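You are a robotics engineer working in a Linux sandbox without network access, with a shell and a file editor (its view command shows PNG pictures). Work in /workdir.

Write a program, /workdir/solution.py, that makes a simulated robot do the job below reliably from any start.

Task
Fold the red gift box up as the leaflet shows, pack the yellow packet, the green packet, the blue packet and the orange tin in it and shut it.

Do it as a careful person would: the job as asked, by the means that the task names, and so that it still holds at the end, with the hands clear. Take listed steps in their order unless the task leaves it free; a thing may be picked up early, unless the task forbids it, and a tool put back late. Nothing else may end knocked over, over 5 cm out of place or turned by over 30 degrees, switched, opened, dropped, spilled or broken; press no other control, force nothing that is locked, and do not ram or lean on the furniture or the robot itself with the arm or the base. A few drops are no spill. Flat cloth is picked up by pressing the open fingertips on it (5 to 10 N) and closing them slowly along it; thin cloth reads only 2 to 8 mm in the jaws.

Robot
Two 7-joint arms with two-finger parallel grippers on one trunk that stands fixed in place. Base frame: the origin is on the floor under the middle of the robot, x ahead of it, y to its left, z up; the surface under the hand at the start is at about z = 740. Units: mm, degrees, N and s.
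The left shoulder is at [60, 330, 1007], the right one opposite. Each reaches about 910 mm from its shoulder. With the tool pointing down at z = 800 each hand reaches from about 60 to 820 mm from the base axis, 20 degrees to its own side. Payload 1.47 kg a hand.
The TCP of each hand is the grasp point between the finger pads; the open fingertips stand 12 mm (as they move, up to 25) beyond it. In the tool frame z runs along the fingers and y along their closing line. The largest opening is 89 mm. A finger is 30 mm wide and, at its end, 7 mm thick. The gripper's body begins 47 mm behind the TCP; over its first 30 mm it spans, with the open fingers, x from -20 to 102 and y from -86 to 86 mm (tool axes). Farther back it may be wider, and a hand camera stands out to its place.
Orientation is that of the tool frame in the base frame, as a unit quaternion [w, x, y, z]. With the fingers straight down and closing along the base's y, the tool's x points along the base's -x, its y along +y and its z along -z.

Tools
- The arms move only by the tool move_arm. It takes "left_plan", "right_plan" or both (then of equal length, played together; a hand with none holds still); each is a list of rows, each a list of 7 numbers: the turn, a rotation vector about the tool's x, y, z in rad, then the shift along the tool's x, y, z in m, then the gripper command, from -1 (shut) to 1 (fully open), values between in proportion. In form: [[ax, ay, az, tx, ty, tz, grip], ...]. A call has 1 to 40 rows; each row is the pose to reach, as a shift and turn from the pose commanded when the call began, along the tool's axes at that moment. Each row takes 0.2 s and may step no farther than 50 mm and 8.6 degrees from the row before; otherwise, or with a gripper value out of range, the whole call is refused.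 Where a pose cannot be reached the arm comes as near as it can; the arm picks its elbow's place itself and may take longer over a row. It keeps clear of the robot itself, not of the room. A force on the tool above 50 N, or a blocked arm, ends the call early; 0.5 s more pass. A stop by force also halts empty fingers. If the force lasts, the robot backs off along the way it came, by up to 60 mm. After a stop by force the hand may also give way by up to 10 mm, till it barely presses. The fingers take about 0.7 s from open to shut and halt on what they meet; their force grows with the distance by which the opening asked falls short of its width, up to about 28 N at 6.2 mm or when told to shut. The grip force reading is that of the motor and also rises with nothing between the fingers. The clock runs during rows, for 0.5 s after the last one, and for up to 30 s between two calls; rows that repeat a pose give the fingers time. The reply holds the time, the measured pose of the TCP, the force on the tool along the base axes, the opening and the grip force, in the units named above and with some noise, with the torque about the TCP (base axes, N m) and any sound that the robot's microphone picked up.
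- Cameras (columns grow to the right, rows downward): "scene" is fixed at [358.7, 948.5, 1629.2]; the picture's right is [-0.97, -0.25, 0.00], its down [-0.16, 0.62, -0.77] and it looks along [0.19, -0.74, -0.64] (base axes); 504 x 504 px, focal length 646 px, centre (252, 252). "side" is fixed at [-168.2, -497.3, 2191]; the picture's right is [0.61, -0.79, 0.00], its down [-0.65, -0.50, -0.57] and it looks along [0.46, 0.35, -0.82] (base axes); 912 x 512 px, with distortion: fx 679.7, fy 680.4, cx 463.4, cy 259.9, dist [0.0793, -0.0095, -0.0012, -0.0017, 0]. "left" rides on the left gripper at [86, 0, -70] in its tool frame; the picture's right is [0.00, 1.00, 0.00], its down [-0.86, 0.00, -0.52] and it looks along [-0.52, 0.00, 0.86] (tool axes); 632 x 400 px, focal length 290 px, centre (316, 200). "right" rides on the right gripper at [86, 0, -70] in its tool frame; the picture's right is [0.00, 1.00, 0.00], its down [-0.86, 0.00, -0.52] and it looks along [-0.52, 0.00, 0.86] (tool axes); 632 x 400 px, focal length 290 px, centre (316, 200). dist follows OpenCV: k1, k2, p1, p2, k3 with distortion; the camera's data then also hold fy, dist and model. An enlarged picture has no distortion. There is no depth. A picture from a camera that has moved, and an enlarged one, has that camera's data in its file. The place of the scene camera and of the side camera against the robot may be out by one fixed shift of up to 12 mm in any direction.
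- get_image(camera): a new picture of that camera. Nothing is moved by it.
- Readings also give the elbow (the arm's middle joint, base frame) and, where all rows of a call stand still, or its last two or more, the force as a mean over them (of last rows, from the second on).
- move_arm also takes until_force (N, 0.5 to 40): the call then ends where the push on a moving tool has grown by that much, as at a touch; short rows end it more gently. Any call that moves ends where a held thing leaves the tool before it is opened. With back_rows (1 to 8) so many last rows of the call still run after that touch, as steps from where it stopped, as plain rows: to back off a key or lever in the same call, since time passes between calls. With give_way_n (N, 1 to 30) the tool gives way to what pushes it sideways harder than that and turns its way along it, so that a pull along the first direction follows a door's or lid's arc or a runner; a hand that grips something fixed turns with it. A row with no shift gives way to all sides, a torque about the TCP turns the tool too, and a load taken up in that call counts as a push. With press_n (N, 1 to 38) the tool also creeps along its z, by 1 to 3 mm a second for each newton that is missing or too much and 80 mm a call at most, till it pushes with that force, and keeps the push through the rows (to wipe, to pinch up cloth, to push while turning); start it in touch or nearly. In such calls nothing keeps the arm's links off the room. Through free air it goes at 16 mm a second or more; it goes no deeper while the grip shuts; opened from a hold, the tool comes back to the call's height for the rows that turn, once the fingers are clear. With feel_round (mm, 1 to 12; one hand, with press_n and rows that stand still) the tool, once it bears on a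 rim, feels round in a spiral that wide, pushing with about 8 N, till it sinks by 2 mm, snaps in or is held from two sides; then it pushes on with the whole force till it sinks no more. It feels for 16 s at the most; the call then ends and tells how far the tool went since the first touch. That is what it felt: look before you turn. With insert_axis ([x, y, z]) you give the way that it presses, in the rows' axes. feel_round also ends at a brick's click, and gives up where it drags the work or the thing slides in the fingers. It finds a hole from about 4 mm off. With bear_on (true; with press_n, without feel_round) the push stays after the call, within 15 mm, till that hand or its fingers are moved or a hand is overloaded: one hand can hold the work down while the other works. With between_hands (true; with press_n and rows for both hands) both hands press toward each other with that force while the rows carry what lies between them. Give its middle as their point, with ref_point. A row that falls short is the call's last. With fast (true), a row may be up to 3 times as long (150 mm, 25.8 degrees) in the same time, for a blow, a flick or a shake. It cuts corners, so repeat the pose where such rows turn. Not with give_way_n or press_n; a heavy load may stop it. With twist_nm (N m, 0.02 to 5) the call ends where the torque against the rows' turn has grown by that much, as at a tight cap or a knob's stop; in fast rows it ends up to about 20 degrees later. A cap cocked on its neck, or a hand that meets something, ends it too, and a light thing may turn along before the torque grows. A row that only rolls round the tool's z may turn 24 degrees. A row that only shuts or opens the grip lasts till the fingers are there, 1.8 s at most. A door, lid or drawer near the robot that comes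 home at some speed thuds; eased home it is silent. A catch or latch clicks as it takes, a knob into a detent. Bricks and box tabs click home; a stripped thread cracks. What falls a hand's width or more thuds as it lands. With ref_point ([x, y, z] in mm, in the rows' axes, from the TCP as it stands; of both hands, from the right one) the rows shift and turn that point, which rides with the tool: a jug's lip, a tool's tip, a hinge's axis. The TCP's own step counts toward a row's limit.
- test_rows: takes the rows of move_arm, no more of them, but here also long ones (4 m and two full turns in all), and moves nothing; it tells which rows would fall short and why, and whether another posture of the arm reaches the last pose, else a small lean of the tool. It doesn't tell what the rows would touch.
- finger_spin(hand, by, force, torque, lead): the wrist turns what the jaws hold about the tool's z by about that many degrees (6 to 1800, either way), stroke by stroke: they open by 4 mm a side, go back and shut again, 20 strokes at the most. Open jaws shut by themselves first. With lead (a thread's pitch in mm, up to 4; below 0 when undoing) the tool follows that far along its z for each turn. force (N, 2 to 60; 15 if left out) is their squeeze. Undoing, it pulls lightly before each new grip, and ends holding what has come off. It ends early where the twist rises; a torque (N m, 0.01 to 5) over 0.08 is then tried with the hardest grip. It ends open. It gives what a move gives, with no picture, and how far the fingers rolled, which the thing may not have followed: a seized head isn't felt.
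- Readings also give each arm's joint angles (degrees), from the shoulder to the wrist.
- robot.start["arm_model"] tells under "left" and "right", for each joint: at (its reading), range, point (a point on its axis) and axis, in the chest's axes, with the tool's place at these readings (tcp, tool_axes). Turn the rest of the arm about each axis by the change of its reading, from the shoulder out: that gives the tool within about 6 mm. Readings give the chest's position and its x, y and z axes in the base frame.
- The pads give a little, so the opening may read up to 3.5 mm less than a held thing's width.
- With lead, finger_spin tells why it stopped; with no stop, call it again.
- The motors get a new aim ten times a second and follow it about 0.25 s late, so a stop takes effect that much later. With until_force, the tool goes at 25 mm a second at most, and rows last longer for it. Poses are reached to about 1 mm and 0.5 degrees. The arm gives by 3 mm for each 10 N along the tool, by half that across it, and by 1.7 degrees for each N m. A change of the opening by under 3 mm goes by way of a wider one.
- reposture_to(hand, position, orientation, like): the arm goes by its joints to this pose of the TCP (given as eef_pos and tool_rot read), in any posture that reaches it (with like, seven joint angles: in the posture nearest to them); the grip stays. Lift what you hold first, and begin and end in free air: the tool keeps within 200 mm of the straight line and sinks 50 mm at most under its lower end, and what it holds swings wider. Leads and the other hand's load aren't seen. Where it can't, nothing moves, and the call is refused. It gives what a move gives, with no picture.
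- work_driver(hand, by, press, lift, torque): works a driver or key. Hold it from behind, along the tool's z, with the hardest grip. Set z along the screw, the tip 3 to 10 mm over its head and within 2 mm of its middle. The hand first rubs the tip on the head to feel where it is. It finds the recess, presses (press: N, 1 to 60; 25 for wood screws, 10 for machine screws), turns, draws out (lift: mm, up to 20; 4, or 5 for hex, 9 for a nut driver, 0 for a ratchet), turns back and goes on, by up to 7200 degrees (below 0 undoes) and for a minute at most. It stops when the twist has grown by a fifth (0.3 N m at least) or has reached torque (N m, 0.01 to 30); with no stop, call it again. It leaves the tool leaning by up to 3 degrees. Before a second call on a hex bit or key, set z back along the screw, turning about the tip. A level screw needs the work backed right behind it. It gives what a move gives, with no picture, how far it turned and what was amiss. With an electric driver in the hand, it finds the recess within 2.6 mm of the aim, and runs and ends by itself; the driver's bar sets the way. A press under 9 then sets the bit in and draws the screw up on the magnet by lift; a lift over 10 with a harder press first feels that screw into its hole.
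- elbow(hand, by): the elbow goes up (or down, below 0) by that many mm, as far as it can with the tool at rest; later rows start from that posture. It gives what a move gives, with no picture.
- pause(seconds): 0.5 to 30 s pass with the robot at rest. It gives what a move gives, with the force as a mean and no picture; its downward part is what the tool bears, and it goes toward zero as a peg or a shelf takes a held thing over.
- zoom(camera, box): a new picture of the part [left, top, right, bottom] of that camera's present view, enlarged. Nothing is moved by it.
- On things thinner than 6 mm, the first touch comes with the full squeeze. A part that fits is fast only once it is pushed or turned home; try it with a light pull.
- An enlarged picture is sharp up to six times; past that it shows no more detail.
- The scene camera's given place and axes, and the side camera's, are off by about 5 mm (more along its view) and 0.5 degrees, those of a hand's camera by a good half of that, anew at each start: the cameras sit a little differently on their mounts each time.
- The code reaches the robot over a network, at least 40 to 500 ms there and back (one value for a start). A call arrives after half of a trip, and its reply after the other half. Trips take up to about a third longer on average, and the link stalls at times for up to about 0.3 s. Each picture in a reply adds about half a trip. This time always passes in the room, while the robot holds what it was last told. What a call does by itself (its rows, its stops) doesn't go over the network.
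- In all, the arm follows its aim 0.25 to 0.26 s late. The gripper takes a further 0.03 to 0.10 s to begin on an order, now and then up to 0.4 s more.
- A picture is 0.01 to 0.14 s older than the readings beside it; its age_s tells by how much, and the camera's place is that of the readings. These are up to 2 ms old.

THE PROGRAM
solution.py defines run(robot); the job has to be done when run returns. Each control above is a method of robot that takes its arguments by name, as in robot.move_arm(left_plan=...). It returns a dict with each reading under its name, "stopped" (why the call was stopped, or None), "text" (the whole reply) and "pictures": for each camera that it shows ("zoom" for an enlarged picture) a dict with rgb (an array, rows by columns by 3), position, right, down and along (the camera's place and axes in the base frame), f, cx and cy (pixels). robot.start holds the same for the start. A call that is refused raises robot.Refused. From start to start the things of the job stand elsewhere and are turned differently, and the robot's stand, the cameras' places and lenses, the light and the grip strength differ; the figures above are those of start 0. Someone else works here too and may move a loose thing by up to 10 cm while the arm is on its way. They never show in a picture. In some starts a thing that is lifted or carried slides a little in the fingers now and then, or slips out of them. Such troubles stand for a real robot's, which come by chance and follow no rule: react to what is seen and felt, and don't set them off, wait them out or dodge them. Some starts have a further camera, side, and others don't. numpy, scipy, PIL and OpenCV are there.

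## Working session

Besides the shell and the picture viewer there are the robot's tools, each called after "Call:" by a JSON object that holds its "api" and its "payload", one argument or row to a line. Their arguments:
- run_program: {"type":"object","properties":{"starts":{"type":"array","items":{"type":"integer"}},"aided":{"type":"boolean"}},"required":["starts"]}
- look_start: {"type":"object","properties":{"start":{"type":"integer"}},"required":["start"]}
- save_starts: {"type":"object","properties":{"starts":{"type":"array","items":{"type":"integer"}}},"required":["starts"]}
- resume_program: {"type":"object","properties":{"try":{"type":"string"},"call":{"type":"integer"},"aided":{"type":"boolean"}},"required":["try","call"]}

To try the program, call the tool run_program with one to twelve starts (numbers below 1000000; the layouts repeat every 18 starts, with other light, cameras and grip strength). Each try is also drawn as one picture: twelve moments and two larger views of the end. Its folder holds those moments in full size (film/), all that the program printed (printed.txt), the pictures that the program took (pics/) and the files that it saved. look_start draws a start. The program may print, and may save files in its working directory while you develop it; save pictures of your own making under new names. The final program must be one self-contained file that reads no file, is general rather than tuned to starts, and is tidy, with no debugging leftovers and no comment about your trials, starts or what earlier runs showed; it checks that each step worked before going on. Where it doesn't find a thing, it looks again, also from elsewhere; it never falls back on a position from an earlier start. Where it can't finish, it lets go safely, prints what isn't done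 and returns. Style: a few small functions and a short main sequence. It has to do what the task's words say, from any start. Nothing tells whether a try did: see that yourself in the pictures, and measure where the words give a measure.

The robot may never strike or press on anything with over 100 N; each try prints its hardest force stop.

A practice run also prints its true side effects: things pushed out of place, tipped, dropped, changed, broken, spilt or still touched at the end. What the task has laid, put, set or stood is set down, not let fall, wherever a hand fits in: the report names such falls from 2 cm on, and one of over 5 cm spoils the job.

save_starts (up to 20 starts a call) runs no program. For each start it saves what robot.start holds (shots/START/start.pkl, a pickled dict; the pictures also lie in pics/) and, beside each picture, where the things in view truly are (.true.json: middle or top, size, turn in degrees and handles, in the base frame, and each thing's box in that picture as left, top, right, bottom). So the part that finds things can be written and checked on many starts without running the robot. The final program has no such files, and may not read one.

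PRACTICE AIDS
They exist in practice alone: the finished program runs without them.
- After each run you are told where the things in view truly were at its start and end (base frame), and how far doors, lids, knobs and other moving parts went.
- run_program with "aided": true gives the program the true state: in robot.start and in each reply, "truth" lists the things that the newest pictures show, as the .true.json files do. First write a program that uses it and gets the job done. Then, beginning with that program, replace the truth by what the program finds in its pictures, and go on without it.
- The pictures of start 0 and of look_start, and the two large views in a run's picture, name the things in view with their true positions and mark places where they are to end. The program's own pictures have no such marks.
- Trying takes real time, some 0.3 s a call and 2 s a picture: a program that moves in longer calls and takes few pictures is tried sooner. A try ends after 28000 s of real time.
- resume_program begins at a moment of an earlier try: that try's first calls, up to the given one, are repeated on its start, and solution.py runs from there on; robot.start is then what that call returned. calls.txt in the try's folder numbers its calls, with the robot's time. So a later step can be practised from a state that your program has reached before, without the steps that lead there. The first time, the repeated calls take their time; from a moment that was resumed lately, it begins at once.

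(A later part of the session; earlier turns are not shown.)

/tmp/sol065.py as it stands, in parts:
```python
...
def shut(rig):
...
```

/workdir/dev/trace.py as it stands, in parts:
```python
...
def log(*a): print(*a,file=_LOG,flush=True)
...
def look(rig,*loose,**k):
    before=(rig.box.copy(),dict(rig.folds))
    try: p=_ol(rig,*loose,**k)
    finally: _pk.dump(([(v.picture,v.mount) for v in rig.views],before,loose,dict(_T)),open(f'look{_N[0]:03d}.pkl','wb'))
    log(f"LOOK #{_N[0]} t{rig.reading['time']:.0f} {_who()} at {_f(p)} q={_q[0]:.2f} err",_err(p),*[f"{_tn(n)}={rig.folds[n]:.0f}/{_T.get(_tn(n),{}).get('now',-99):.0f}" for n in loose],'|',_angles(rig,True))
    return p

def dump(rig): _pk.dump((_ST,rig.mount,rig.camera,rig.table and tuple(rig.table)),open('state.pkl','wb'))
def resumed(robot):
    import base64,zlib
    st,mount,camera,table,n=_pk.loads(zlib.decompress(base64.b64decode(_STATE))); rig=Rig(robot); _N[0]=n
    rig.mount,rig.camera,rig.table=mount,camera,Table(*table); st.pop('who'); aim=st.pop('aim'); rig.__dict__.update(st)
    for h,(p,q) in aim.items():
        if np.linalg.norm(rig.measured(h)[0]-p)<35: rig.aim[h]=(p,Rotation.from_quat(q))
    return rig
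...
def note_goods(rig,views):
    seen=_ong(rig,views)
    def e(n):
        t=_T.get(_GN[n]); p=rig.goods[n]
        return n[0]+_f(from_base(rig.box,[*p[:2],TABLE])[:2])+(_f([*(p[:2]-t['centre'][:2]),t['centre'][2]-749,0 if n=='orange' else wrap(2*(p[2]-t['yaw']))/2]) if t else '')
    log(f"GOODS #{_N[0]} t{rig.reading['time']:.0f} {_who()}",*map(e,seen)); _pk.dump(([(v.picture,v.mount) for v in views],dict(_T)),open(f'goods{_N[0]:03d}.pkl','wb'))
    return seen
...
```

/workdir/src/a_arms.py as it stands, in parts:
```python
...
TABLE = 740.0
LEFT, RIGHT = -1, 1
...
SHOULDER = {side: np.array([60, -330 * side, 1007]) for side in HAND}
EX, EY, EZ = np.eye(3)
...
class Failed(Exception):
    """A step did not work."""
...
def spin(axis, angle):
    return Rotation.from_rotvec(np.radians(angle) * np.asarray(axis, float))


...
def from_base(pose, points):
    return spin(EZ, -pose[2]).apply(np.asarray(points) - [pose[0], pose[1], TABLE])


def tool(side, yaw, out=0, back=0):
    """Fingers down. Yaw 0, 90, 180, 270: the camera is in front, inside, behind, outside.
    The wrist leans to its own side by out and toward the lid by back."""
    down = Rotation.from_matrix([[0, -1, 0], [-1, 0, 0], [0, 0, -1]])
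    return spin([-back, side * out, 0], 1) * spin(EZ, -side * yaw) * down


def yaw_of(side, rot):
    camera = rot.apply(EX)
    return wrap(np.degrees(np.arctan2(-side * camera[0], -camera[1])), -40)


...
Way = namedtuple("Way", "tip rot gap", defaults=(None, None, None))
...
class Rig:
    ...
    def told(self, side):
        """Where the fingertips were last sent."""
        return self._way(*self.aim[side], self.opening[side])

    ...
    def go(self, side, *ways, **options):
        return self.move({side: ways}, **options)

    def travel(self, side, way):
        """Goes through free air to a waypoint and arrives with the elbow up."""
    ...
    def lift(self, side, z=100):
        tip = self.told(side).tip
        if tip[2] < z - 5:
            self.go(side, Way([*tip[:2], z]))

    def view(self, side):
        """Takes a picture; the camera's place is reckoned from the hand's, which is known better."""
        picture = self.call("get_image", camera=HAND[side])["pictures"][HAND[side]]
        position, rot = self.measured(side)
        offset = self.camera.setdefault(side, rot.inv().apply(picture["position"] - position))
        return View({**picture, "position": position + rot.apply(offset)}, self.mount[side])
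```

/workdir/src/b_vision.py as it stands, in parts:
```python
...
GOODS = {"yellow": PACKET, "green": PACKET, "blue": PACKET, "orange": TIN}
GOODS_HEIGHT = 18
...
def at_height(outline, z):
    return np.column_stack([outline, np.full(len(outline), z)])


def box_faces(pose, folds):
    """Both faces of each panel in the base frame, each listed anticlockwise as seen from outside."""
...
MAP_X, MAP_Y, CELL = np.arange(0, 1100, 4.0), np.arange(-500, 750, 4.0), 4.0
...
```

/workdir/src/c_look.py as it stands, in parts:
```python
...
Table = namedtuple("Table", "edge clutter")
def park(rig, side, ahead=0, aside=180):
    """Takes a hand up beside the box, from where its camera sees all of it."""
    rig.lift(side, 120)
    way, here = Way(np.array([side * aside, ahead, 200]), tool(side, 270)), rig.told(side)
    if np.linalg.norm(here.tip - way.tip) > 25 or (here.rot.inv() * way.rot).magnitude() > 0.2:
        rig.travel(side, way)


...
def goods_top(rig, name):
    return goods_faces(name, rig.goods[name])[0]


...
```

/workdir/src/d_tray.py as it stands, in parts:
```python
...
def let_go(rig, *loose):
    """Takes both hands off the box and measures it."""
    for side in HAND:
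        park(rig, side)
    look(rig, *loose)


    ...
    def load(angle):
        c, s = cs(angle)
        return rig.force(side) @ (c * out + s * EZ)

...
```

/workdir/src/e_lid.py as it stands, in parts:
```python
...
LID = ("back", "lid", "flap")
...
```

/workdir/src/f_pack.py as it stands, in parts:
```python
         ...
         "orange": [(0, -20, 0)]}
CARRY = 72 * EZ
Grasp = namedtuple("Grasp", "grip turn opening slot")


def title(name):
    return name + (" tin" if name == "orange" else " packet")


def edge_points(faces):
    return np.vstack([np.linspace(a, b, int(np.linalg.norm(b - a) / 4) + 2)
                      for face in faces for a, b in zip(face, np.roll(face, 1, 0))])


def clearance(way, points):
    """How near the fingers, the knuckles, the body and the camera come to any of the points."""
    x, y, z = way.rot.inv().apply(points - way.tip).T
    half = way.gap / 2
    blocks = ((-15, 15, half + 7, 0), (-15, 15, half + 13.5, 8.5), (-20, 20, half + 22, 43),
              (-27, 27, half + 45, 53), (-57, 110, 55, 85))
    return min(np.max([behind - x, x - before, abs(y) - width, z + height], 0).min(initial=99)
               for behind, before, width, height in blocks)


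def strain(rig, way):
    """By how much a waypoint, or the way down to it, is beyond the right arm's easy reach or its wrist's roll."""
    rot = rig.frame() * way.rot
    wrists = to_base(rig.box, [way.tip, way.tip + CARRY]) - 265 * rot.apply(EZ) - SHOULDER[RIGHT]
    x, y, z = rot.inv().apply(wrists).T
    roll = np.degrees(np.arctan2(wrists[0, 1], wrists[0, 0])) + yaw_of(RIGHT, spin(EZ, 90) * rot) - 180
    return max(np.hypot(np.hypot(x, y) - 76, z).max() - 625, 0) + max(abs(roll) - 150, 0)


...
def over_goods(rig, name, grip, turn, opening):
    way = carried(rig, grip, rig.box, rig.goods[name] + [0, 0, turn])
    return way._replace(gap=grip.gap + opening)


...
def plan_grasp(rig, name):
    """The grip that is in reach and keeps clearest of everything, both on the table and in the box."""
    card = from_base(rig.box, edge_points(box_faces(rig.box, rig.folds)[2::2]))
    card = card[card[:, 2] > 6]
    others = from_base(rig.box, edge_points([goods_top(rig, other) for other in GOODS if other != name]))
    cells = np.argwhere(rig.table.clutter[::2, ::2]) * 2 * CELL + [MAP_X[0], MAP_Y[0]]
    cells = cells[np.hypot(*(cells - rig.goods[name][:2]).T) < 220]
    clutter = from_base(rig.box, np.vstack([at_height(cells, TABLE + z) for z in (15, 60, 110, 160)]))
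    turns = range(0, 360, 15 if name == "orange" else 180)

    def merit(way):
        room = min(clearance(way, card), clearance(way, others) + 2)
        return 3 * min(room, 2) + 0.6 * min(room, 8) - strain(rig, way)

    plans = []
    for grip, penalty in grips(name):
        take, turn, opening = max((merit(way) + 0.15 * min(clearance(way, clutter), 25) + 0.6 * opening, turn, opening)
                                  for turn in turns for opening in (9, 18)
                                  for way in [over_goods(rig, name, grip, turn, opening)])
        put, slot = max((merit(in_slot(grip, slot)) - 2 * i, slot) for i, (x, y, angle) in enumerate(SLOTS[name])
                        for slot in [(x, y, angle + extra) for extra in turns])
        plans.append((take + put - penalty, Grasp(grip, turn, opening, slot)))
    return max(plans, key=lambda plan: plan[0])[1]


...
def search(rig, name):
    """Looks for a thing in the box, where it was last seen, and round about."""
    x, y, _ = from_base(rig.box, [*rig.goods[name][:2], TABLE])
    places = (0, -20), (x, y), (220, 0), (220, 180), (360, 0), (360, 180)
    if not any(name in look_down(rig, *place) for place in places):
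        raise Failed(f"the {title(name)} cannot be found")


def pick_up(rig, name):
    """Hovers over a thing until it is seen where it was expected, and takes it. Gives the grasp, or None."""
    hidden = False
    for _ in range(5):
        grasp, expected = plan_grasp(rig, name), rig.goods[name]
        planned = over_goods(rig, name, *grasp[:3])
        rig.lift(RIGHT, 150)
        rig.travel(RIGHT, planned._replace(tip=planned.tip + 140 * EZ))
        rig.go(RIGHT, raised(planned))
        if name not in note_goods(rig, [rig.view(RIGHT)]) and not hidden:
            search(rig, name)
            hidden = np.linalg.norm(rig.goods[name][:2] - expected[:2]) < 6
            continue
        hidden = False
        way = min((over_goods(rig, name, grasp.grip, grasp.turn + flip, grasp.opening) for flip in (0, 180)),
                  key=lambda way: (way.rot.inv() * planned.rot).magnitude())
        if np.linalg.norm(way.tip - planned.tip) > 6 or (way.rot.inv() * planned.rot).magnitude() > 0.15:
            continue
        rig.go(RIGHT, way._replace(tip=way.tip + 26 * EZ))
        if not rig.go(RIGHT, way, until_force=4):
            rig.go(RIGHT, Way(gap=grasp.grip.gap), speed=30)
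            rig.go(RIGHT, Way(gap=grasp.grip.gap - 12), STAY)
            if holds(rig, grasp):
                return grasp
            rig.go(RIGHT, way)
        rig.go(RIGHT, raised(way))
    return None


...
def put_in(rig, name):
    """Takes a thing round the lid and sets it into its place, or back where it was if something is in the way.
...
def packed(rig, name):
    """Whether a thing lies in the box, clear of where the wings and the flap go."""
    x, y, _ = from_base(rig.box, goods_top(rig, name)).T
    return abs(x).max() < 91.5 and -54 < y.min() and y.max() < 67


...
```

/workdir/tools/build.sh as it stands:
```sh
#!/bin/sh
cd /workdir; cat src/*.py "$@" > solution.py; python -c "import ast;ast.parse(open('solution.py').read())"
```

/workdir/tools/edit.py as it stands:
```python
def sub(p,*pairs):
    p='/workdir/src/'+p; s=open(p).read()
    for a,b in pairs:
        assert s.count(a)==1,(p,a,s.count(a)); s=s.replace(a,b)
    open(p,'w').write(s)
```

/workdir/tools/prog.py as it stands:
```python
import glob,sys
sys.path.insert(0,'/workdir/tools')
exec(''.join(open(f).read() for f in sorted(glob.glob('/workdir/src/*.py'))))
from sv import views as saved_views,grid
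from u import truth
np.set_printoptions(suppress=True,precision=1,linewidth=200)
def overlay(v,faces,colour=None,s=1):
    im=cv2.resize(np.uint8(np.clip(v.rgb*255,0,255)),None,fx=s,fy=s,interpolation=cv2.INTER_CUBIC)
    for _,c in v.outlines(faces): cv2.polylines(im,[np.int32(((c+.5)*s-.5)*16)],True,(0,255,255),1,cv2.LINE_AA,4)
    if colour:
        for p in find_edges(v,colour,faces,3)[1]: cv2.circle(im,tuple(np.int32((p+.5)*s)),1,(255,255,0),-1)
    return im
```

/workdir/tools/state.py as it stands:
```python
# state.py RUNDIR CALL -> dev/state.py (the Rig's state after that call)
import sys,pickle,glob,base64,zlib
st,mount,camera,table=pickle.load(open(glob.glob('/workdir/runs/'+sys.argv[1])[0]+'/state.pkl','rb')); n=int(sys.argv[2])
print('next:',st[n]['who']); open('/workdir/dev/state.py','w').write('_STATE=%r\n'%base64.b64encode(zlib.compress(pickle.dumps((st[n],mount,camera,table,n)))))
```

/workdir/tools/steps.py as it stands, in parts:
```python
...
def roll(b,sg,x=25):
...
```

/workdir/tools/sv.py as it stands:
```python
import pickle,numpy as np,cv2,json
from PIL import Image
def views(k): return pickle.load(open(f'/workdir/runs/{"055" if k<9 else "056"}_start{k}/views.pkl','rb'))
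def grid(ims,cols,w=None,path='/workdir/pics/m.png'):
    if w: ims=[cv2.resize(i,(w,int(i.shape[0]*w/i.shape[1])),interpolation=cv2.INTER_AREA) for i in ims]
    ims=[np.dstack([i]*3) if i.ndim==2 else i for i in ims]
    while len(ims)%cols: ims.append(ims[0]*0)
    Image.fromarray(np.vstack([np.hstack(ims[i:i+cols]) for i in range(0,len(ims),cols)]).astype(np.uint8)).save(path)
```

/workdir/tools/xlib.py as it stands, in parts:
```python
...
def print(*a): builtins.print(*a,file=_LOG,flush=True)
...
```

```bash
cd /workdir; python - <<'E'
import glob,re,numpy as np
for d in sorted(glob.glob('/workdir/runs/07[0134]_start*')):
    prev={};out=[];on=False;picked=set();cur=None
    for line in open(d+'/log.txt'):
        if line.startswith('PLAN'): cur=line.split()[1][0]
        if ' carry:' in line: picked.add(cur)
        if line.startswith('GOODS'):
            on=on or 'pack:' in line
            if not on: continue
            for n,x,y in re.findall(r' ([ygbo])\((-?\d+) (-?\d+)\)',line):
                c=np.array([int(x),int(y)])
                if n in prev and n not in picked and np.linalg.norm(c-prev[n])>25: out.append(f"{n} {prev[n]}->{c} {line.split()[1]}")
                prev[n]=c
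    if out: print(d[-11:],out)
E
sed -n 1,400p runs/074_start55/log.txt | grep -n "PLAN orange" | head -3; sed -n 290,318p runs/074_start55/log.txt | cut -c1-200
```

```text
070_start22 ['g [242 114]->[186 149] #317']
071_start25 ['b [262 145]->[203 133] #328']
073_start36 ['b [242 -35]->[277 -54] #326']
073_start37 ['o [203 352]->[511 153] #291', 'o [511 153]->[203 348] #353']
073_start41 ['b [328 363]->[359 380] #334']
073_start46 ['g [243  47]->[189   1] #326']
073_start47 ['b [216 333]->[283 340] #327']
074_start52 ['g [267  22]->[237 -62] #327']
074_start55 ['o [196 359]->[128 386] #378']
074_start60 ['g [220  94]->[202   0] #333']
294:PLAN orange tip(0.0 -6.6 10.2) w50 lean33 yaw165 open18 slot(0, -20, 330) yaw30 strain 0 0
304:PLAN orange tip(0.0 -6.6 10.2) w50 lean33 yaw169 open18 slot(0, -20, 330) yaw30 strain 0 0
308:PLAN orange tip(0.0 -6.6 10.2) w50 lean33 yaw149 open18 slot(0, -20, 330) yaw30 strain 51 0
  #360 t780 set_down:1282<put_in r(62 2 77)F(-1 -0 0)g77  box  
  #361 t781 look_down:1218<<genexpr> r(62 2 149)F(-0 0 -1)g77  box  
  #362 t783 look_down:1219<<genexpr> r(62 2 149)F(-0 -0 -0)g89  box  
GOODS #364 t784 look_down:1220<<genexpr> y(2 36) g(-63 0) b(61 -0)
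PLAN orange tip(0.0 -6.6 10.2) w50 lean33 yaw165 open18 slot(0, -20, 330) yaw30 strain 0 0
  #365 t789 pick_up:1238<put_in r(60 -20 176)F(0 1 0)g68  box  
  #367 t792 pick_up:1239<put_in r(195 365 83)F(0 1 1)g68  box  
GOODS #368 t792 pick_up:1240<put_in o(196 359)
  #369 t795 pick_up:1249<put_in r(195 366 37)F(0 -1 -0)g68  box  
  #370 t797 pick_up:1250<put_in r(195 366 10)F(1 -0 0)g68  box  
  #371 t798 pick_up:1251<put_in r(195 366 10)F(-1 -0 -0)g50  box  
  #372 t800 pick_up:1252<put_in r(195 365 9)F(-0 0 0)g38  box  
  #373 t801 pick_up:1255<put_in r(195 365 10)F(-0 -0 0)g68  box  
  #374 t802 pick_up:1256<put_in r(196 364 78)F(0 -1 -0)g68  box  
PLAN orange tip(0.0 -6.6 10.2) w50 lean33 yaw169 open18 slot(0, -20, 330) yaw30 strain 0 0
  #375 t804 pick_up:1237<put_in r(195 365 150)F(0 0 -1)g68  box  
  #377 t807 pick_up:1239<put_in r(195 365 85)F(1 0 1)g68  box  
GOODS #378 t807 pick_up:1240<put_in o(128 386)
PLAN orange tip(0.0 -6.6 10.2) w50 lean33 yaw149 open18 slot(0, -20, 330) yaw30 strain 51 0
  #379 t811 pick_up:1237<put_in r(193 365 149)F(-0 -0 0)g68  box  
!! #380 refused reposture_to it found no way there; nothing moved pick_up:1238<put_in
!! #381 pick_up:1238<put_in right hand out of reach, approached as far as the arm can: row 2 (row 2: the arm is stretched; short by 7.0 mm and 2.0 degrees)
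!! #382 pick_up:1238<put_in right hand out of reach, approached as far as the arm can: row 1 (row 1: the arm is stretched; short by 15.0 mm and 4.0 degrees)
  #382 t814 pick_up:1238<put_in r(153 379 149)F(0 0 -0)g68  box  
!! #383 pick_up:1239<put_in right hand out of reach, approached as far as the arm can: row 1 (row 1: the arm is stretched; short by 20.0 mm and 2.0 degrees)
!! #384 pick_up:1239<put_in right hand out of reach, approached as far as the arm can: row 1 (row 1: the arm is stretched; short by 20.0 mm and 2.0 degrees)
!! #385 pick_up:1239<put_in right hand out of reach, approached as far as the arm can: row 1 (row 1: the arm is stretched; short by 20.0 mm and 2.0 degrees)
  #385 t817 pick_up:1239<put_in r(150 378 140)F(-0 -0 -0)g68  box  
GOODS #386 t817 pick_up:1240<put_in o(129 387)
```

```bash
cd /workdir/tools; cp ../src/f_pack.py /tmp/f_pack_before_fetch.py; python - <<'E'
from edit import sub
sub('f_pack.py',
('''def clearance(way, points):
    """How near the fingers, the knuckles, the body and the camera come to any of the points."""
''','''def surroundings(rig, name):
    """Points on the box, on the other goods and on whatever else stands near a thing."""
    card = from_base(rig.box, edge_points(box_faces(rig.box, rig.folds)[2::2]))
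    others = from_base(rig.box, edge_points([goods_top(rig, other) for other in GOODS if other != name]))
    cells = np.argwhere(rig.table.clutter[::2, ::2]) * 2 * CELL + [MAP_X[0], MAP_Y[0]]
    cells = cells[np.hypot(*(cells - rig.goods[name][:2]).T) < 220]
    clutter = from_base(rig.box, np.vstack([at_height(cells, TABLE + z) for z in (15, 60, 110, 160)]))
    return card[card[:, 2] > 6], others, clutter


def clearance(way, points, *more):
    """How near the fingers, the knuckles, the body and the camera come to any of the points."""
'''),
("(-57, 110, 55, 85))\n","(-57, 110, 55, 85), *more)\n"),
('''def strain(rig, way):
    """By how much a waypoint, or the way down to it, is beyond the right arm's easy reach or its wrist's roll."""''',
'''def strain(rig, way, side=RIGHT):
    """By how much a waypoint, or the way down to it, is beyond an arm's easy reach or its wrist's roll."""'''),
("- 265 * rot.apply(EZ) - SHOULDER[RIGHT]","- 265 * rot.apply(EZ) - SHOULDER[side]"),
("np.arctan2(wrists[0, 1], wrists[0, 0])) + yaw_of(RIGHT, spin(EZ, 90) * rot) - 180","np.arctan2(side * wrists[0, 1], wrists[0, 0])) + yaw_of(side, spin(EZ, 90) * rot) - 180"),
('''    card = from_base(rig.box, edge_points(box_faces(rig.box, rig.folds)[2::2]))
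    card = card[card[:, 2] > 6]
    others = from_base(rig.box, edge_points([goods_top(rig, other) for other in GOODS if other != name]))
    cells = np.argwhere(rig.table.clutter[::2, ::2]) * 2 * CELL + [MAP_X[0], MAP_Y[0]]
    cells = cells[np.hypot(*(cells - rig.goods[name][:2]).T) < 220]
    clutter = from_base(rig.box, np.vstack([at_height(cells, TABLE + z) for z in (15, 60, 110, 160)]))
    turns =''','''    card, others, clutter = surroundings(rig, name)
    turns ='''),
('''def pick_up(rig, name):''','''def plan_pull(rig, name):
    """Which hand puts its shut fingers on a far thing, how it leans, and the free way toward the right arm."""
    around, plans = np.vstack(surroundings(rig, name)), []
    top = from_base(rig.box, [*rig.goods[name][:2], TABLE + GOODS_HEIGHT])
    toward = {side: spin(EZ, np.degrees(np.arctan2(x, -y)))
              for side in HAND for x, y, _ in [from_base(rig.box, SHOULDER[side]) - top]}
    for side, lean, bend in product(HAND, range(20, 56, 5), range(-60, 61, 20)):
        rot = toward[side] * tool(side, 180) * spin(EY, lean)
        start = Way(top + 15 * rot.apply(EX) - 8 * toward[side].apply(EY), rot, 0)
        pull = (toward[RIGHT] * spin(EZ, bend)).apply(-65 * EY)
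        room = min(np.hypot(*(around - top - pull)[:, :2].T).min() - 45, 15,
                   *(clearance(start._replace(tip=start.tip + t * pull), around, WRIST) for t in (0, 1)))
        plans.append((room - 2 * strain(rig, start, side) - 0.1 * (lean + abs(bend)), side, start, pull))
    merit, *plan = max(plans, key=lambda plan: plan[0])
    if merit < -50:
        raise Failed(f"the {title(name)} is out of reach")
    return plan


def fetch(rig, name):
    """Slides a thing that the right hand cannot grip where it lies nearer to it."""
    side, start, pull = plan_pull(rig, name)
    park(rig, -side, aside=250)
    rig.lift(side, 170)
    rig.travel(side, start._replace(tip=start.tip + 140 * EZ))
    rig.go(side, Way(start.tip + 15 * EZ))
    if rig.go(side, Way(start.tip - 10 * EZ), until_force=3):
        rig.go(side, Way(rig.told(side).tip - 3 * EZ), Way(rig.told(side).tip - 3 * EZ + pull), speed=40)
    rig.lift(side, 170)
    park(rig, LEFT, aside=250)
    search(rig, name)


def pick_up(rig, name):'''),
('''        planned = over_goods(rig, name, *grasp[:3])
''','''        planned = over_goods(rig, name, *grasp[:3])
        if strain(rig, planned) > 15:
            fetch(rig, name)
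            continue
'''),
('''CARRY = 72 * EZ
''','''CARRY = 72 * EZ
WRIST = (-125, 50, 50, 215)  # room that the wrist takes when the hand leans away from its shoulder
'''))
E
cd /workdir; cat > /tmp/tpull.py <<'E'
import sys; sys.path.insert(0,'/workdir/tools')
from prog import *
import pickle,glob,time
def rig_of(d,who='pick_up',last=True):
    st,mount,camera,table=pickle.load(open(d+'/state.pkl','rb'))
    return st,table
class R(Rig):
    def __init__(s): pass
d='/workdir/runs/074_start55'; st,table=rig_of(d)
rig=R(); s=dict(st[379]); rig.__dict__.update(s); rig.table=Table(*table)
print(rig.goods,rig.box)
for y in (-340,-240,-140,-60,0,60,120,180):
    row=[]
    for x in (800,825,850,875,900):
        rig.goods['orange']=np.array([x,y,0.])
        g=plan_grasp(rig,'orange'); s0=strain(rig,over_goods(rig,'orange',*g[:3]))
        try:
            side,start,pull=plan_pull(rig,'orange')
            row.append(f"{s0:3.0f} {HAND[side][0]} l{np.degrees(np.arcsin(start.rot.apply(EX)[2])):.0f} s{strain(rig,start,side):.0f} c{clearance(start,np.vstack(surroundings(rig,'orange')),WRIST):.0f}".ljust(20))
        except Failed: row.append(f"{s0:3.0f} --".ljust(20))
    print(f'{y:5d}',*row)
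E
python /tmp/tpull.py
```

```text
{'yellow': array([476.5, 213.8,  89.4]), 'green': array([441.1, 278.6,   0.7]), 'blue': array([440.1, 155.4,   0.8]), 'orange': array([826.6,  87.3,   0.9])} [440.5 216.  -90.1]
 -340   0 --                 0 --                 1 --                 0 --                18 --              
 -240   0 r l40 s0 c-39      0 --                 0 --                 0 --                23 --              
 -140   0 r l30 s0 c-43      0 r l45 s0 c-42      0 r l55 s0 c-44     15 --                39 --              
  -60   0 l l55 s0 c11       0 l l55 s0 c4       13 l l55 s13 c8      37 r l50 s0 c-40     60 --              
    0   0 l l30 s0 c32      12 l l40 s0 c21      35 l l45 s1 c4       58 l l50 s16 c-6     81 --              
   60  15 l l25 s0 c31      37 l l30 s0 c21      59 l l40 s0 c13      81 l l45 s4 c-3     104 --              
  120  44 l l30 s0 c18      65 l l40 s0 c14      87 l l45 s0 c10     108 l l50 s0 c-4     130 l l50 s3 c-20   
  180  78 l l25 s0 c19      97 l l35 s0 c13     118 l l45 s0 c15     139 l l45 s0 c-1     160 l l45 s0 c-17   
```

```bash
cd /workdir; python tools/state.py 074_start55 378; cat > dev/t_fetch.py <<'E'

def run(robot):
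    rig=resumed(robot)
    note_goods(rig,[rig.view(RIGHT)])
    try:
        for _ in range(3):
            if put_in(rig,'orange') and packed(rig,'orange'): break
        let_go(rig,*LID); shut(rig)
    finally: dump(rig)
E
tools/build.sh dev/trace.py dev/state.py dev/t_fetch.py; sed -n 376,380p runs/074_start55/calls.txt | cut -c1-150
```

```text
next: pick_up:1237<put_in
376 805.3 s reposture_to
377 806.6 s move_arm
378 806.8 s get_image
379 811.4 s move_arm
380 813.4 s move_arm
```

Call:
{"api": "resume_program", "payload": {
  "try": "074_start55",
  "call": 378
}}

```text
start 55: the program ran to its end; ended at 946 s after 59 calls; force stops 0; side effects: none; picture: runs/075_start55/film.png
truly, at the start (base frame, mm): red gift box middle [545.0, 239.0, 741.0], turned -79.0 degrees; yellow packet middle [440.0, 5.0, 749.0], turned -23.0 degrees; red gift box inside top [547.0, 239.0, 743.0], turned -79.0 degrees; green packet middle [526.0, 14.0, 749.0], turned -80.0 degrees; blue packet middle [667.0, -24.0, 749.0], turned -27.0 degrees; orange tin middle [799.0, 19.0, 749.0], turned -82.0 degrees; red tea plaque middle [434.0, -240.0, 766.0], turned -90.0 degrees; spreader disc middle [464.0, -130.0, 748.0], turned 90.0 degrees; herb basket middle [569.0, -125.0, 767.0], turned 90.0 degrees; red gift box inner wall middle [399.0, 209.0, 741.0], turned to -0.0 degrees (shut 90.0, open 0.0); red gift box left front ear middle [428.0, 343.0, 741.0], turned to -0.0 degrees (shut 90.0, open 0.0); red gift box wall top middle [426.0, 215.0, 741.0], turned to -0.0 degrees (shut 90.0, open 0.0); riser stem middle [684.0, -135.0, 822.0], turned 90.0 degrees; red gift box front wall middle [453.0, 220.0, 741.0], turned to -0.0 degrees (shut 90.0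, open 0.0); brass gourd urn middle [586.0, -331.0, 814.0], turned -90.0 degrees; red gift box left side middle [521.0, 362.0, 741.0], turned to 0.0 degrees (shut 90.0, open 0.0)
truly, at the end (base frame, mm): red gift box middle [442.0, 216.0, 741.0], turned -90.0 degrees; yellow packet middle [478.0, 217.0, 752.0], turned 90.0 degrees; red gift box inside top [444.0, 216.0, 743.0], turned -90.0 degrees; green packet middle [442.0, 279.0, 752.0], turned 1.0 degrees; blue packet middle [441.0, 153.0, 752.0], turned 4.0 degrees; orange tin middle [423.0, 216.0, 752.0], turned 43.0 degrees; red gift box left lid wing middle [445.0, 313.0, 772.0], turned to 88.8 degrees (shut 90.0, open 0.0); red gift box right lid wing middle [447.0, 121.0, 772.0], turned to 95.7 degrees (shut 90.0, open 0.0); red gift box left side middle [441.0, 318.0, 766.0], turned to 89.5 degrees (shut 90.0, open 0.0); red gift box right side middle [443.0, 114.0, 766.0], turned to 89.5 degrees (shut 90.0, open 0.0); red gift box left back ear middle [507.0, 290.0, 766.0], turned to 89.4 degrees (shut 90.0, open 0.0); red gift box right front ear middle [376.0, 143.0, 766.0], turned to 89.6 degrees (shut 90.0, open 0.0); red gift box left front ear middle [375.0, 288.0, 766.0], turned to 89.6 degrees (shut 90.0, open 0.0); red gift box right back ear middle [508.0, 142.0, 766.0], turned to 89.4 degrees (shut 90.0, open 0.0); red gift box lid middle [449.0, 216.0, 790.0], turned to 92.6 degrees (shut 90.0, open 0.0); red gift box wall top middle [376.0, 215.0, 791.0], turned to 89.6 degrees (shut 90.0, open 0.0)
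truly, parts that move: red gift box inner wall turns from 90 (shut) to 0 (open) degrees: -0 at the start, -0 to 109.9 on the way, 89.6 at the end; red gift box left front ear turns from 90 (shut) to 0 (open) degrees: -0 at the start, -2.2 to 148.8 on the way, 89.6 at the end; red gift box wall top turns from 90 (shut) to 0 (open) degrees: -0 at the start, -0 to 98.1 on the way, 89.6 at the end; red gift box front wall turns from 90 (shut) to 0 (open) degrees: -0 at the start, -0.1 to 90.6 on the way, 89.4 at the end; red gift box left side turns from 90 (shut) to 0 (open) degrees: 0 at the start, 0 to 135.5 on the way, 89.5 at the end; red gift box right front ear turns from 90 (shut) to 0 (open) degrees: -0 at the start, -1.2 to 147.2 on the way, 89.6 at the end; red gift box right side turns from 90 (shut) to 0 (open) degrees: 0 at the start, 0 to 134.9 on the way, 89.5 at the end; red gift box back wall turns from 90 (shut) to 0 (open) degrees: -0 at the start, -1.5 to 71.3 on the way, 10.7 at the end
```

```bash
cd /workdir; head -60 runs/075*/log.txt | cut -c1-190
```

```text
GOODS #379 t803 run:1487<<module> o(130 387)
PLAN orange tip(0.0 -6.6 10.2) w50 lean33 yaw152 open18 slot(0, -20, 330) yaw30 strain 50 0
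  #380 t808 park:469<fetch r(194 365 120)F(-0 0 1)g68  box  
  #383 t815 fetch:1262<pick_up l(131 391 42)F(0 0 1)g0  box  
  #384 t817 fetch:1263<pick_up l(130 392 27)F(-1 0 0)g0  box  touch
  #385 t820 fetch:1264<pick_up l(191 367 27)F(-1 1 2)g0  box  
  #386 t821 fetch:1265<pick_up l(192 368 169)F(-1 -0 -0)g0  box  
  #388 t825 look_down:1225<<genexpr> r(250 0 199)F(-1 0 1)g89  box  
GOODS #390 t830 look_down:1226<<genexpr> y(1 36) g(-62 0) b(61 -1)
GOODS #392 t835 look_down:1226<<genexpr> o(191 362)
PLAN orange tip(0.0 -6.6 10.2) w50 lean33 yaw166 open18 slot(0, -20, 330) yaw30 strain 3 0
  #393 t840 pick_up:1280<put_in r(190 387 174)F(0 -0 0)g68  box  
  #395 t844 pick_up:1281<put_in r(188 368 82)F(-1 -1 0)g68  box  
GOODS #396 t844 pick_up:1282<put_in o(190 363)
  #397 t847 pick_up:1291<put_in r(188 367 37)F(0 -0 -0)g68  box  
  #398 t849 pick_up:1292<put_in r(188 368 10)F(0 1 0)g68  box  
  #399 t850 pick_up:1293<put_in r(186 368 10)F(-0 0 -0)g50  box  
  #400 t852 pick_up:1294<put_in r(188 367 11)F(-0 -0 -0)g50  box  
  #401 t857 carry:1315<put_in r(189 1 87)F(0 0 -1)g50  box  
LOOK #402 t857 put_in:1336<run at (440 214 -90) q=0.99 err  | 
  #403 t860 carry:1315<put_in r(-4 -25 87)F(-0 -1 0)g50  box  
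  #404 t864 set_down:1320<put_in r(-3 -24 13)F(1 -1 3)g50  box  touch
  #405 t866 set_down:1323<put_in r(-3 -25 14)F(0 1 -0)g57  box  
  #406 t867 set_down:1324<put_in r(-3 -28 87)F(1 -0 -0)g57  box  
  #407 t869 look_down:1224<<genexpr> r(-4 -28 152)F(-0 -1 0)g57  box  
  #408 t870 look_down:1225<<genexpr> r(-4 -28 151)F(-1 -0 -1)g89  box  
GOODS #410 t872 look_down:1226<<genexpr> y(-1 38) g(-64 1) b(64 -0) o(0 -18)
LOOK #414 t880 let_go:690<run at (440 215 -90) q=0.96 err  back wall=11/-99 lid=11/-99 lid flap=78/-99 | 
  #415 t886 shut_lid:1105<again r(180 -0 200)F(-0 -0 -0)g0  box  
  #417 t892 shut_lid:1106<again r(45 -73 61)F(-0 0 1)g0  box  
  #418 t894 shut_lid:1107<again r(45 -73 50)F(0 0 0)g0  box  touch
  #419 t896 shut_lid:1108<again r(43 -72 48)F(6 -4 19)g0  box  
  #421 t901 shut_lid:1110<again l(-50 261 40)F(-0 -1 0)g0 r(42 -72 48)F(6 -3 19)g0  box  
  #422 t907 shut_lid:1111<again l(-51 -17 113)F(-1 0 1)g0 r(42 -72 48)F(5 -3 18)g0  box  
  #423 t910 shut_lid:1114<again l(-51 -16 113)F(-1 2 3)g0 r(41 -74 51)F(3 -3 14)g0  box  
  #424 t913 shut_lid:1115<again l(-50 -32 81)F(0 -0 1)g0 r(41 -74 51)F(2 -4 14)g0  box  
  #425 t915 shut_lid:1120<again r(46 -73 90)F(1 -0 -0)g0  box  
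  #426 t917 shut_lid:1121<again l(-50 -35 50)F(1 1 2)g0  box  
  #428 t922 shut_lid:1123<again l(-50 -36 62)F(0 -0 -1)g0  box  
  #429 t924 shut_lid:1124<again l(-48 -85 150)F(1 -0 -0)g0  box  
  #430 t925 shut_lid:1125<again r(46 -73 109)F(0 -0 -0)g0  box  
  #432 t927 park:469<measure_lid r(46 -74 118)F(0 1 -0)g0  box  
LOOK #436 lid q=0.93 [443.  215.5 -89.7  87.7  91.6] None None
```

```bash
cd /workdir/tools; python - <<'E'
from edit import sub
sub('f_pack.py',
('''    park(rig, -side, aside=250)
    rig.lift(side, 170)
    rig.travel''','''    rig.lift(RIGHT, 170)
    park(rig, -side, aside=250)
    rig.travel'''))
E
cd /workdir; python tools/state.py 074_start55 286; cat > dev/t_fetch.py <<'E'

def run(robot):
    global strain
    rig=resumed(robot)
    look(rig); note_goods(rig,rig.views); park(rig,LEFT,aside=250)
    real=strain
    try:
        for name,want,lean in (('orange',LEFT,45),('blue',RIGHT,55),('green',RIGHT,30),('orange',RIGHT,50),('blue',LEFT,40)):
            strain=lambda rig,way,side=RIGHT: 0 if side==want and abs(np.degrees(np.arcsin(way.rot.apply(EX)[2]))-lean)<1 else 100
            try:
                s,st,pull=plan_pull(rig,name); log('PULL',name,s,lean,pull,clearance(st,np.vstack(surroundings(rig,name)),WRIST))
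                fetch(rig,name)
            except Failed as e: log('FAILED',e)
    finally: dump(rig)
E
tools/build.sh dev/trace.py dev/state.py dev/t_fetch.py
```

```text
next: park:472<pack
```

Call:
{"api": "resume_program", "payload": {
  "try": "074_start55",
  "call": 286
}}

```text
start 55: the program ran to its end; ended at 736 s after 46 calls; force stops 0; side effects: none; picture: runs/076_start55/film.png
truly, at the start (base frame, mm): red gift box middle [545.0, 239.0, 741.0], turned -79.0 degrees; yellow packet middle [440.0, 5.0, 749.0], turned -23.0 degrees; red gift box inside top [547.0, 239.0, 743.0], turned -79.0 degrees; green packet middle [526.0, 14.0, 749.0], turned -80.0 degrees; blue packet middle [667.0, -24.0, 749.0], turned -27.0 degrees; orange tin middle [799.0, 19.0, 749.0], turned -82.0 degrees; red tea plaque middle [434.0, -240.0, 766.0], turned -90.0 degrees; spreader disc middle [464.0, -130.0, 748.0], turned 90.0 degrees; herb basket middle [569.0, -125.0, 767.0], turned 90.0 degrees; red gift box inner wall middle [399.0, 209.0, 741.0], turned to -0.0 degrees (shut 90.0, open 0.0); red gift box left front ear middle [428.0, 343.0, 741.0], turned to -0.0 degrees (shut 90.0, open 0.0); red gift box wall top middle [426.0, 215.0, 741.0], turned to -0.0 degrees (shut 90.0, open 0.0); riser stem middle [684.0, -135.0, 822.0], turned 90.0 degrees; red gift box front wall middle [453.0, 220.0, 741.0], turned to -0.0 degrees (shut 90.0, open 0.0); brass gourd urn middle [586.0, -331.0, 814.0], turned -90.0 degrees; red gift box left side middle [521.0, 362.0, 741.0], turned to 0.0 degrees (shut 90.0, open 0.0)
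truly, at the end (base frame, mm): red gift box middle [440.0, 214.0, 741.0], turned -90.0 degrees; yellow packet middle [429.0, 0.0, 749.0], turned -31.0 degrees; red gift box inside top [442.0, 214.0, 743.0], turned -90.0 degrees; green packet middle [490.0, -43.0, 749.0], turned -80.0 degrees; blue packet middle [605.0, -9.0, 749.0], turned -27.0 degrees; orange tin middle [725.0, -1.0, 749.0], turned -82.0 degrees; riser stem middle [684.0, -135.0, 822.0], turned 90.0 degrees; herb basket middle [569.0, -125.0, 767.0], turned 90.0 degrees; red gift box left side middle [440.0, 315.0, 766.0], turned to 89.2 degrees (shut 90.0, open 0.0); red gift box right lid wing middle [613.0, 118.0, 793.0], turned to 95.7 degrees (shut 90.0, open 0.0); spreader disc middle [464.0, -130.0, 748.0], turned 90.0 degrees; red gift box left back ear middle [506.0, 288.0, 766.0], turned to 88.6 degrees (shut 90.0, open 0.0); red gift box left front ear middle [374.0, 286.0, 766.0], turned to 89.6 degrees (shut 90.0, open 0.0); red gift box left lid wing middle [613.0, 311.0, 793.0], turned to 88.8 degrees (shut 90.0, open 0.0); brass gourd urn middle [586.0, -331.0, 814.0], turned -90.0 degrees; red gift box wall top middle [374.0, 214.0, 791.0], turned to 89.7 degrees (shut 90.0, open 0.0)
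truly, parts that move: red gift box inner wall turns from 90 (shut) to 0 (open) degrees: -0 at the start, -0 to 109.9 on the way, 89.5 at the end; red gift box left front ear turns from 90 (shut) to 0 (open) degrees: -0 at the start, -2.2 to 148.8 on the way, 89.6 at the end; red gift box wall top turns from 90 (shut) to 0 (open) degrees: -0 at the start, -0 to 98.1 on the way, 89.7 at the end; red gift box front wall turns from 90 (shut) to 0 (open) degrees: -0 at the start, -0.1 to 90.6 on the way, 89.4 at the end; red gift box left side turns from 90 (shut) to 0 (open) degrees: 0 at the start, 0 to 135.5 on the way, 89.2 at the end; red gift box right front ear turns from 90 (shut) to 0 (open) degrees: -0 at the start, -1.2 to 147.2 on the way, 89.6 at the end; red gift box right side turns from 90 (shut) to 0 (open) degrees: 0 at the start, 0 to 134.9 on the way, 89.2 at the end; red gift box back wall turns from 90 (shut) to 0 (open) degrees: -0 at the start, -1.5 to 71.3 on the way, 10.7 at the end
```

```bash
cd /workdir; grep -v "look_down:12.. *<<genexpr> r" runs/076*/log.txt | head -60 | cut -c1-190
```

```text
LOOK #288 t628 run:1488<<module> at (440 214 -90) q=0.96 err  | 
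GOODS #288 t628 run:1488<<module> y(209 0) g(201 85) b(238 227) o(192 356)
PULL orange -1 45 [ 59.2 -26.8   0. ] 8.180132408724702
  #292 t639 fetch:1262<run l(192 357 44)F(-0 -0 -0)g0  box  
  #293 t641 fetch:1263<run l(192 357 28)F(0 0 -0)g0  box  touch
  #294 t643 fetch:1264<run l(251 333 29)F(-1 1 4)g0  box  
  #295 t645 fetch:1265<run l(254 331 169)F(-0 0 -1)g0  box  
GOODS #299 t654 look_down:1226<<genexpr> y(207 0) g(198 89) b(236 222)
GOODS #301 t658 look_down:1226<<genexpr> b(237 226) o(253 335)
FAILED the blue packet is out of reach
PULL green 1 30 [ 54.2 -35.8   0. ] -0.6961977625638269
  #302 t664 fetch:1261<run r(252 355 175)F(-0 -1 -0)g0  box  
  #304 t668 fetch:1262<run r(195 92 42)F(-0 0 -0)g0  box  
  #305 t670 fetch:1263<run r(195 92 25)F(1 -1 1)g0  box  touch
  #306 t673 fetch:1264<run r(249 59 25)F(-1 1 6)g0  box  
  #307 t674 fetch:1265<run r(251 57 168)F(0 0 -0)g0  box  
GOODS #310 t681 look_down:1226<<genexpr> y(216 -9) b(236 223)
GOODS #312 t685 look_down:1226<<genexpr> y(215 -10) g(258 51) b(239 228) o(255 337)
PULL orange 1 50 [-40.  -51.2   0. ] -38.45175532759211
  #313 t691 fetch:1261<run r(259 88 174)F(-0 -0 0)g0  box  
  #315 t694 fetch:1262<run r(253 338 44)F(-0 0 -1)g0  box  
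  #316 t696 fetch:1263<run r(254 338 29)F(1 0 0)g0  box  touch
  #317 t699 fetch:1264<run r(215 288 29)F(1 0 3)g0  box  
  #318 t700 fetch:1265<run r(214 288 173)F(0 -0 0)g0  box  
GOODS #321 t705 look_down:1226<<genexpr> y(215 -10) b(236 221) o(216 286)
PULL blue -1 40 [-14.4 -63.4   0. ] 19.359382756567427
  #324 t718 fetch:1262<run l(238 223 42)F(1 -0 -0)g0  box  
  #325 t720 fetch:1263<run l(239 222 27)F(0 -1 1)g0  box  touch
  #326 t722 fetch:1264<run l(224 160 28)F(-0 1 3)g0  box  
  #327 t724 fetch:1265<run l(225 161 170)F(1 0 -0)g0  box  
GOODS #330 t731 look_down:1226<<genexpr> y(215 -10) o(216 287)
GOODS #332 t736 look_down:1226<<genexpr> g(258 48) b(223 165) o(215 285)
```

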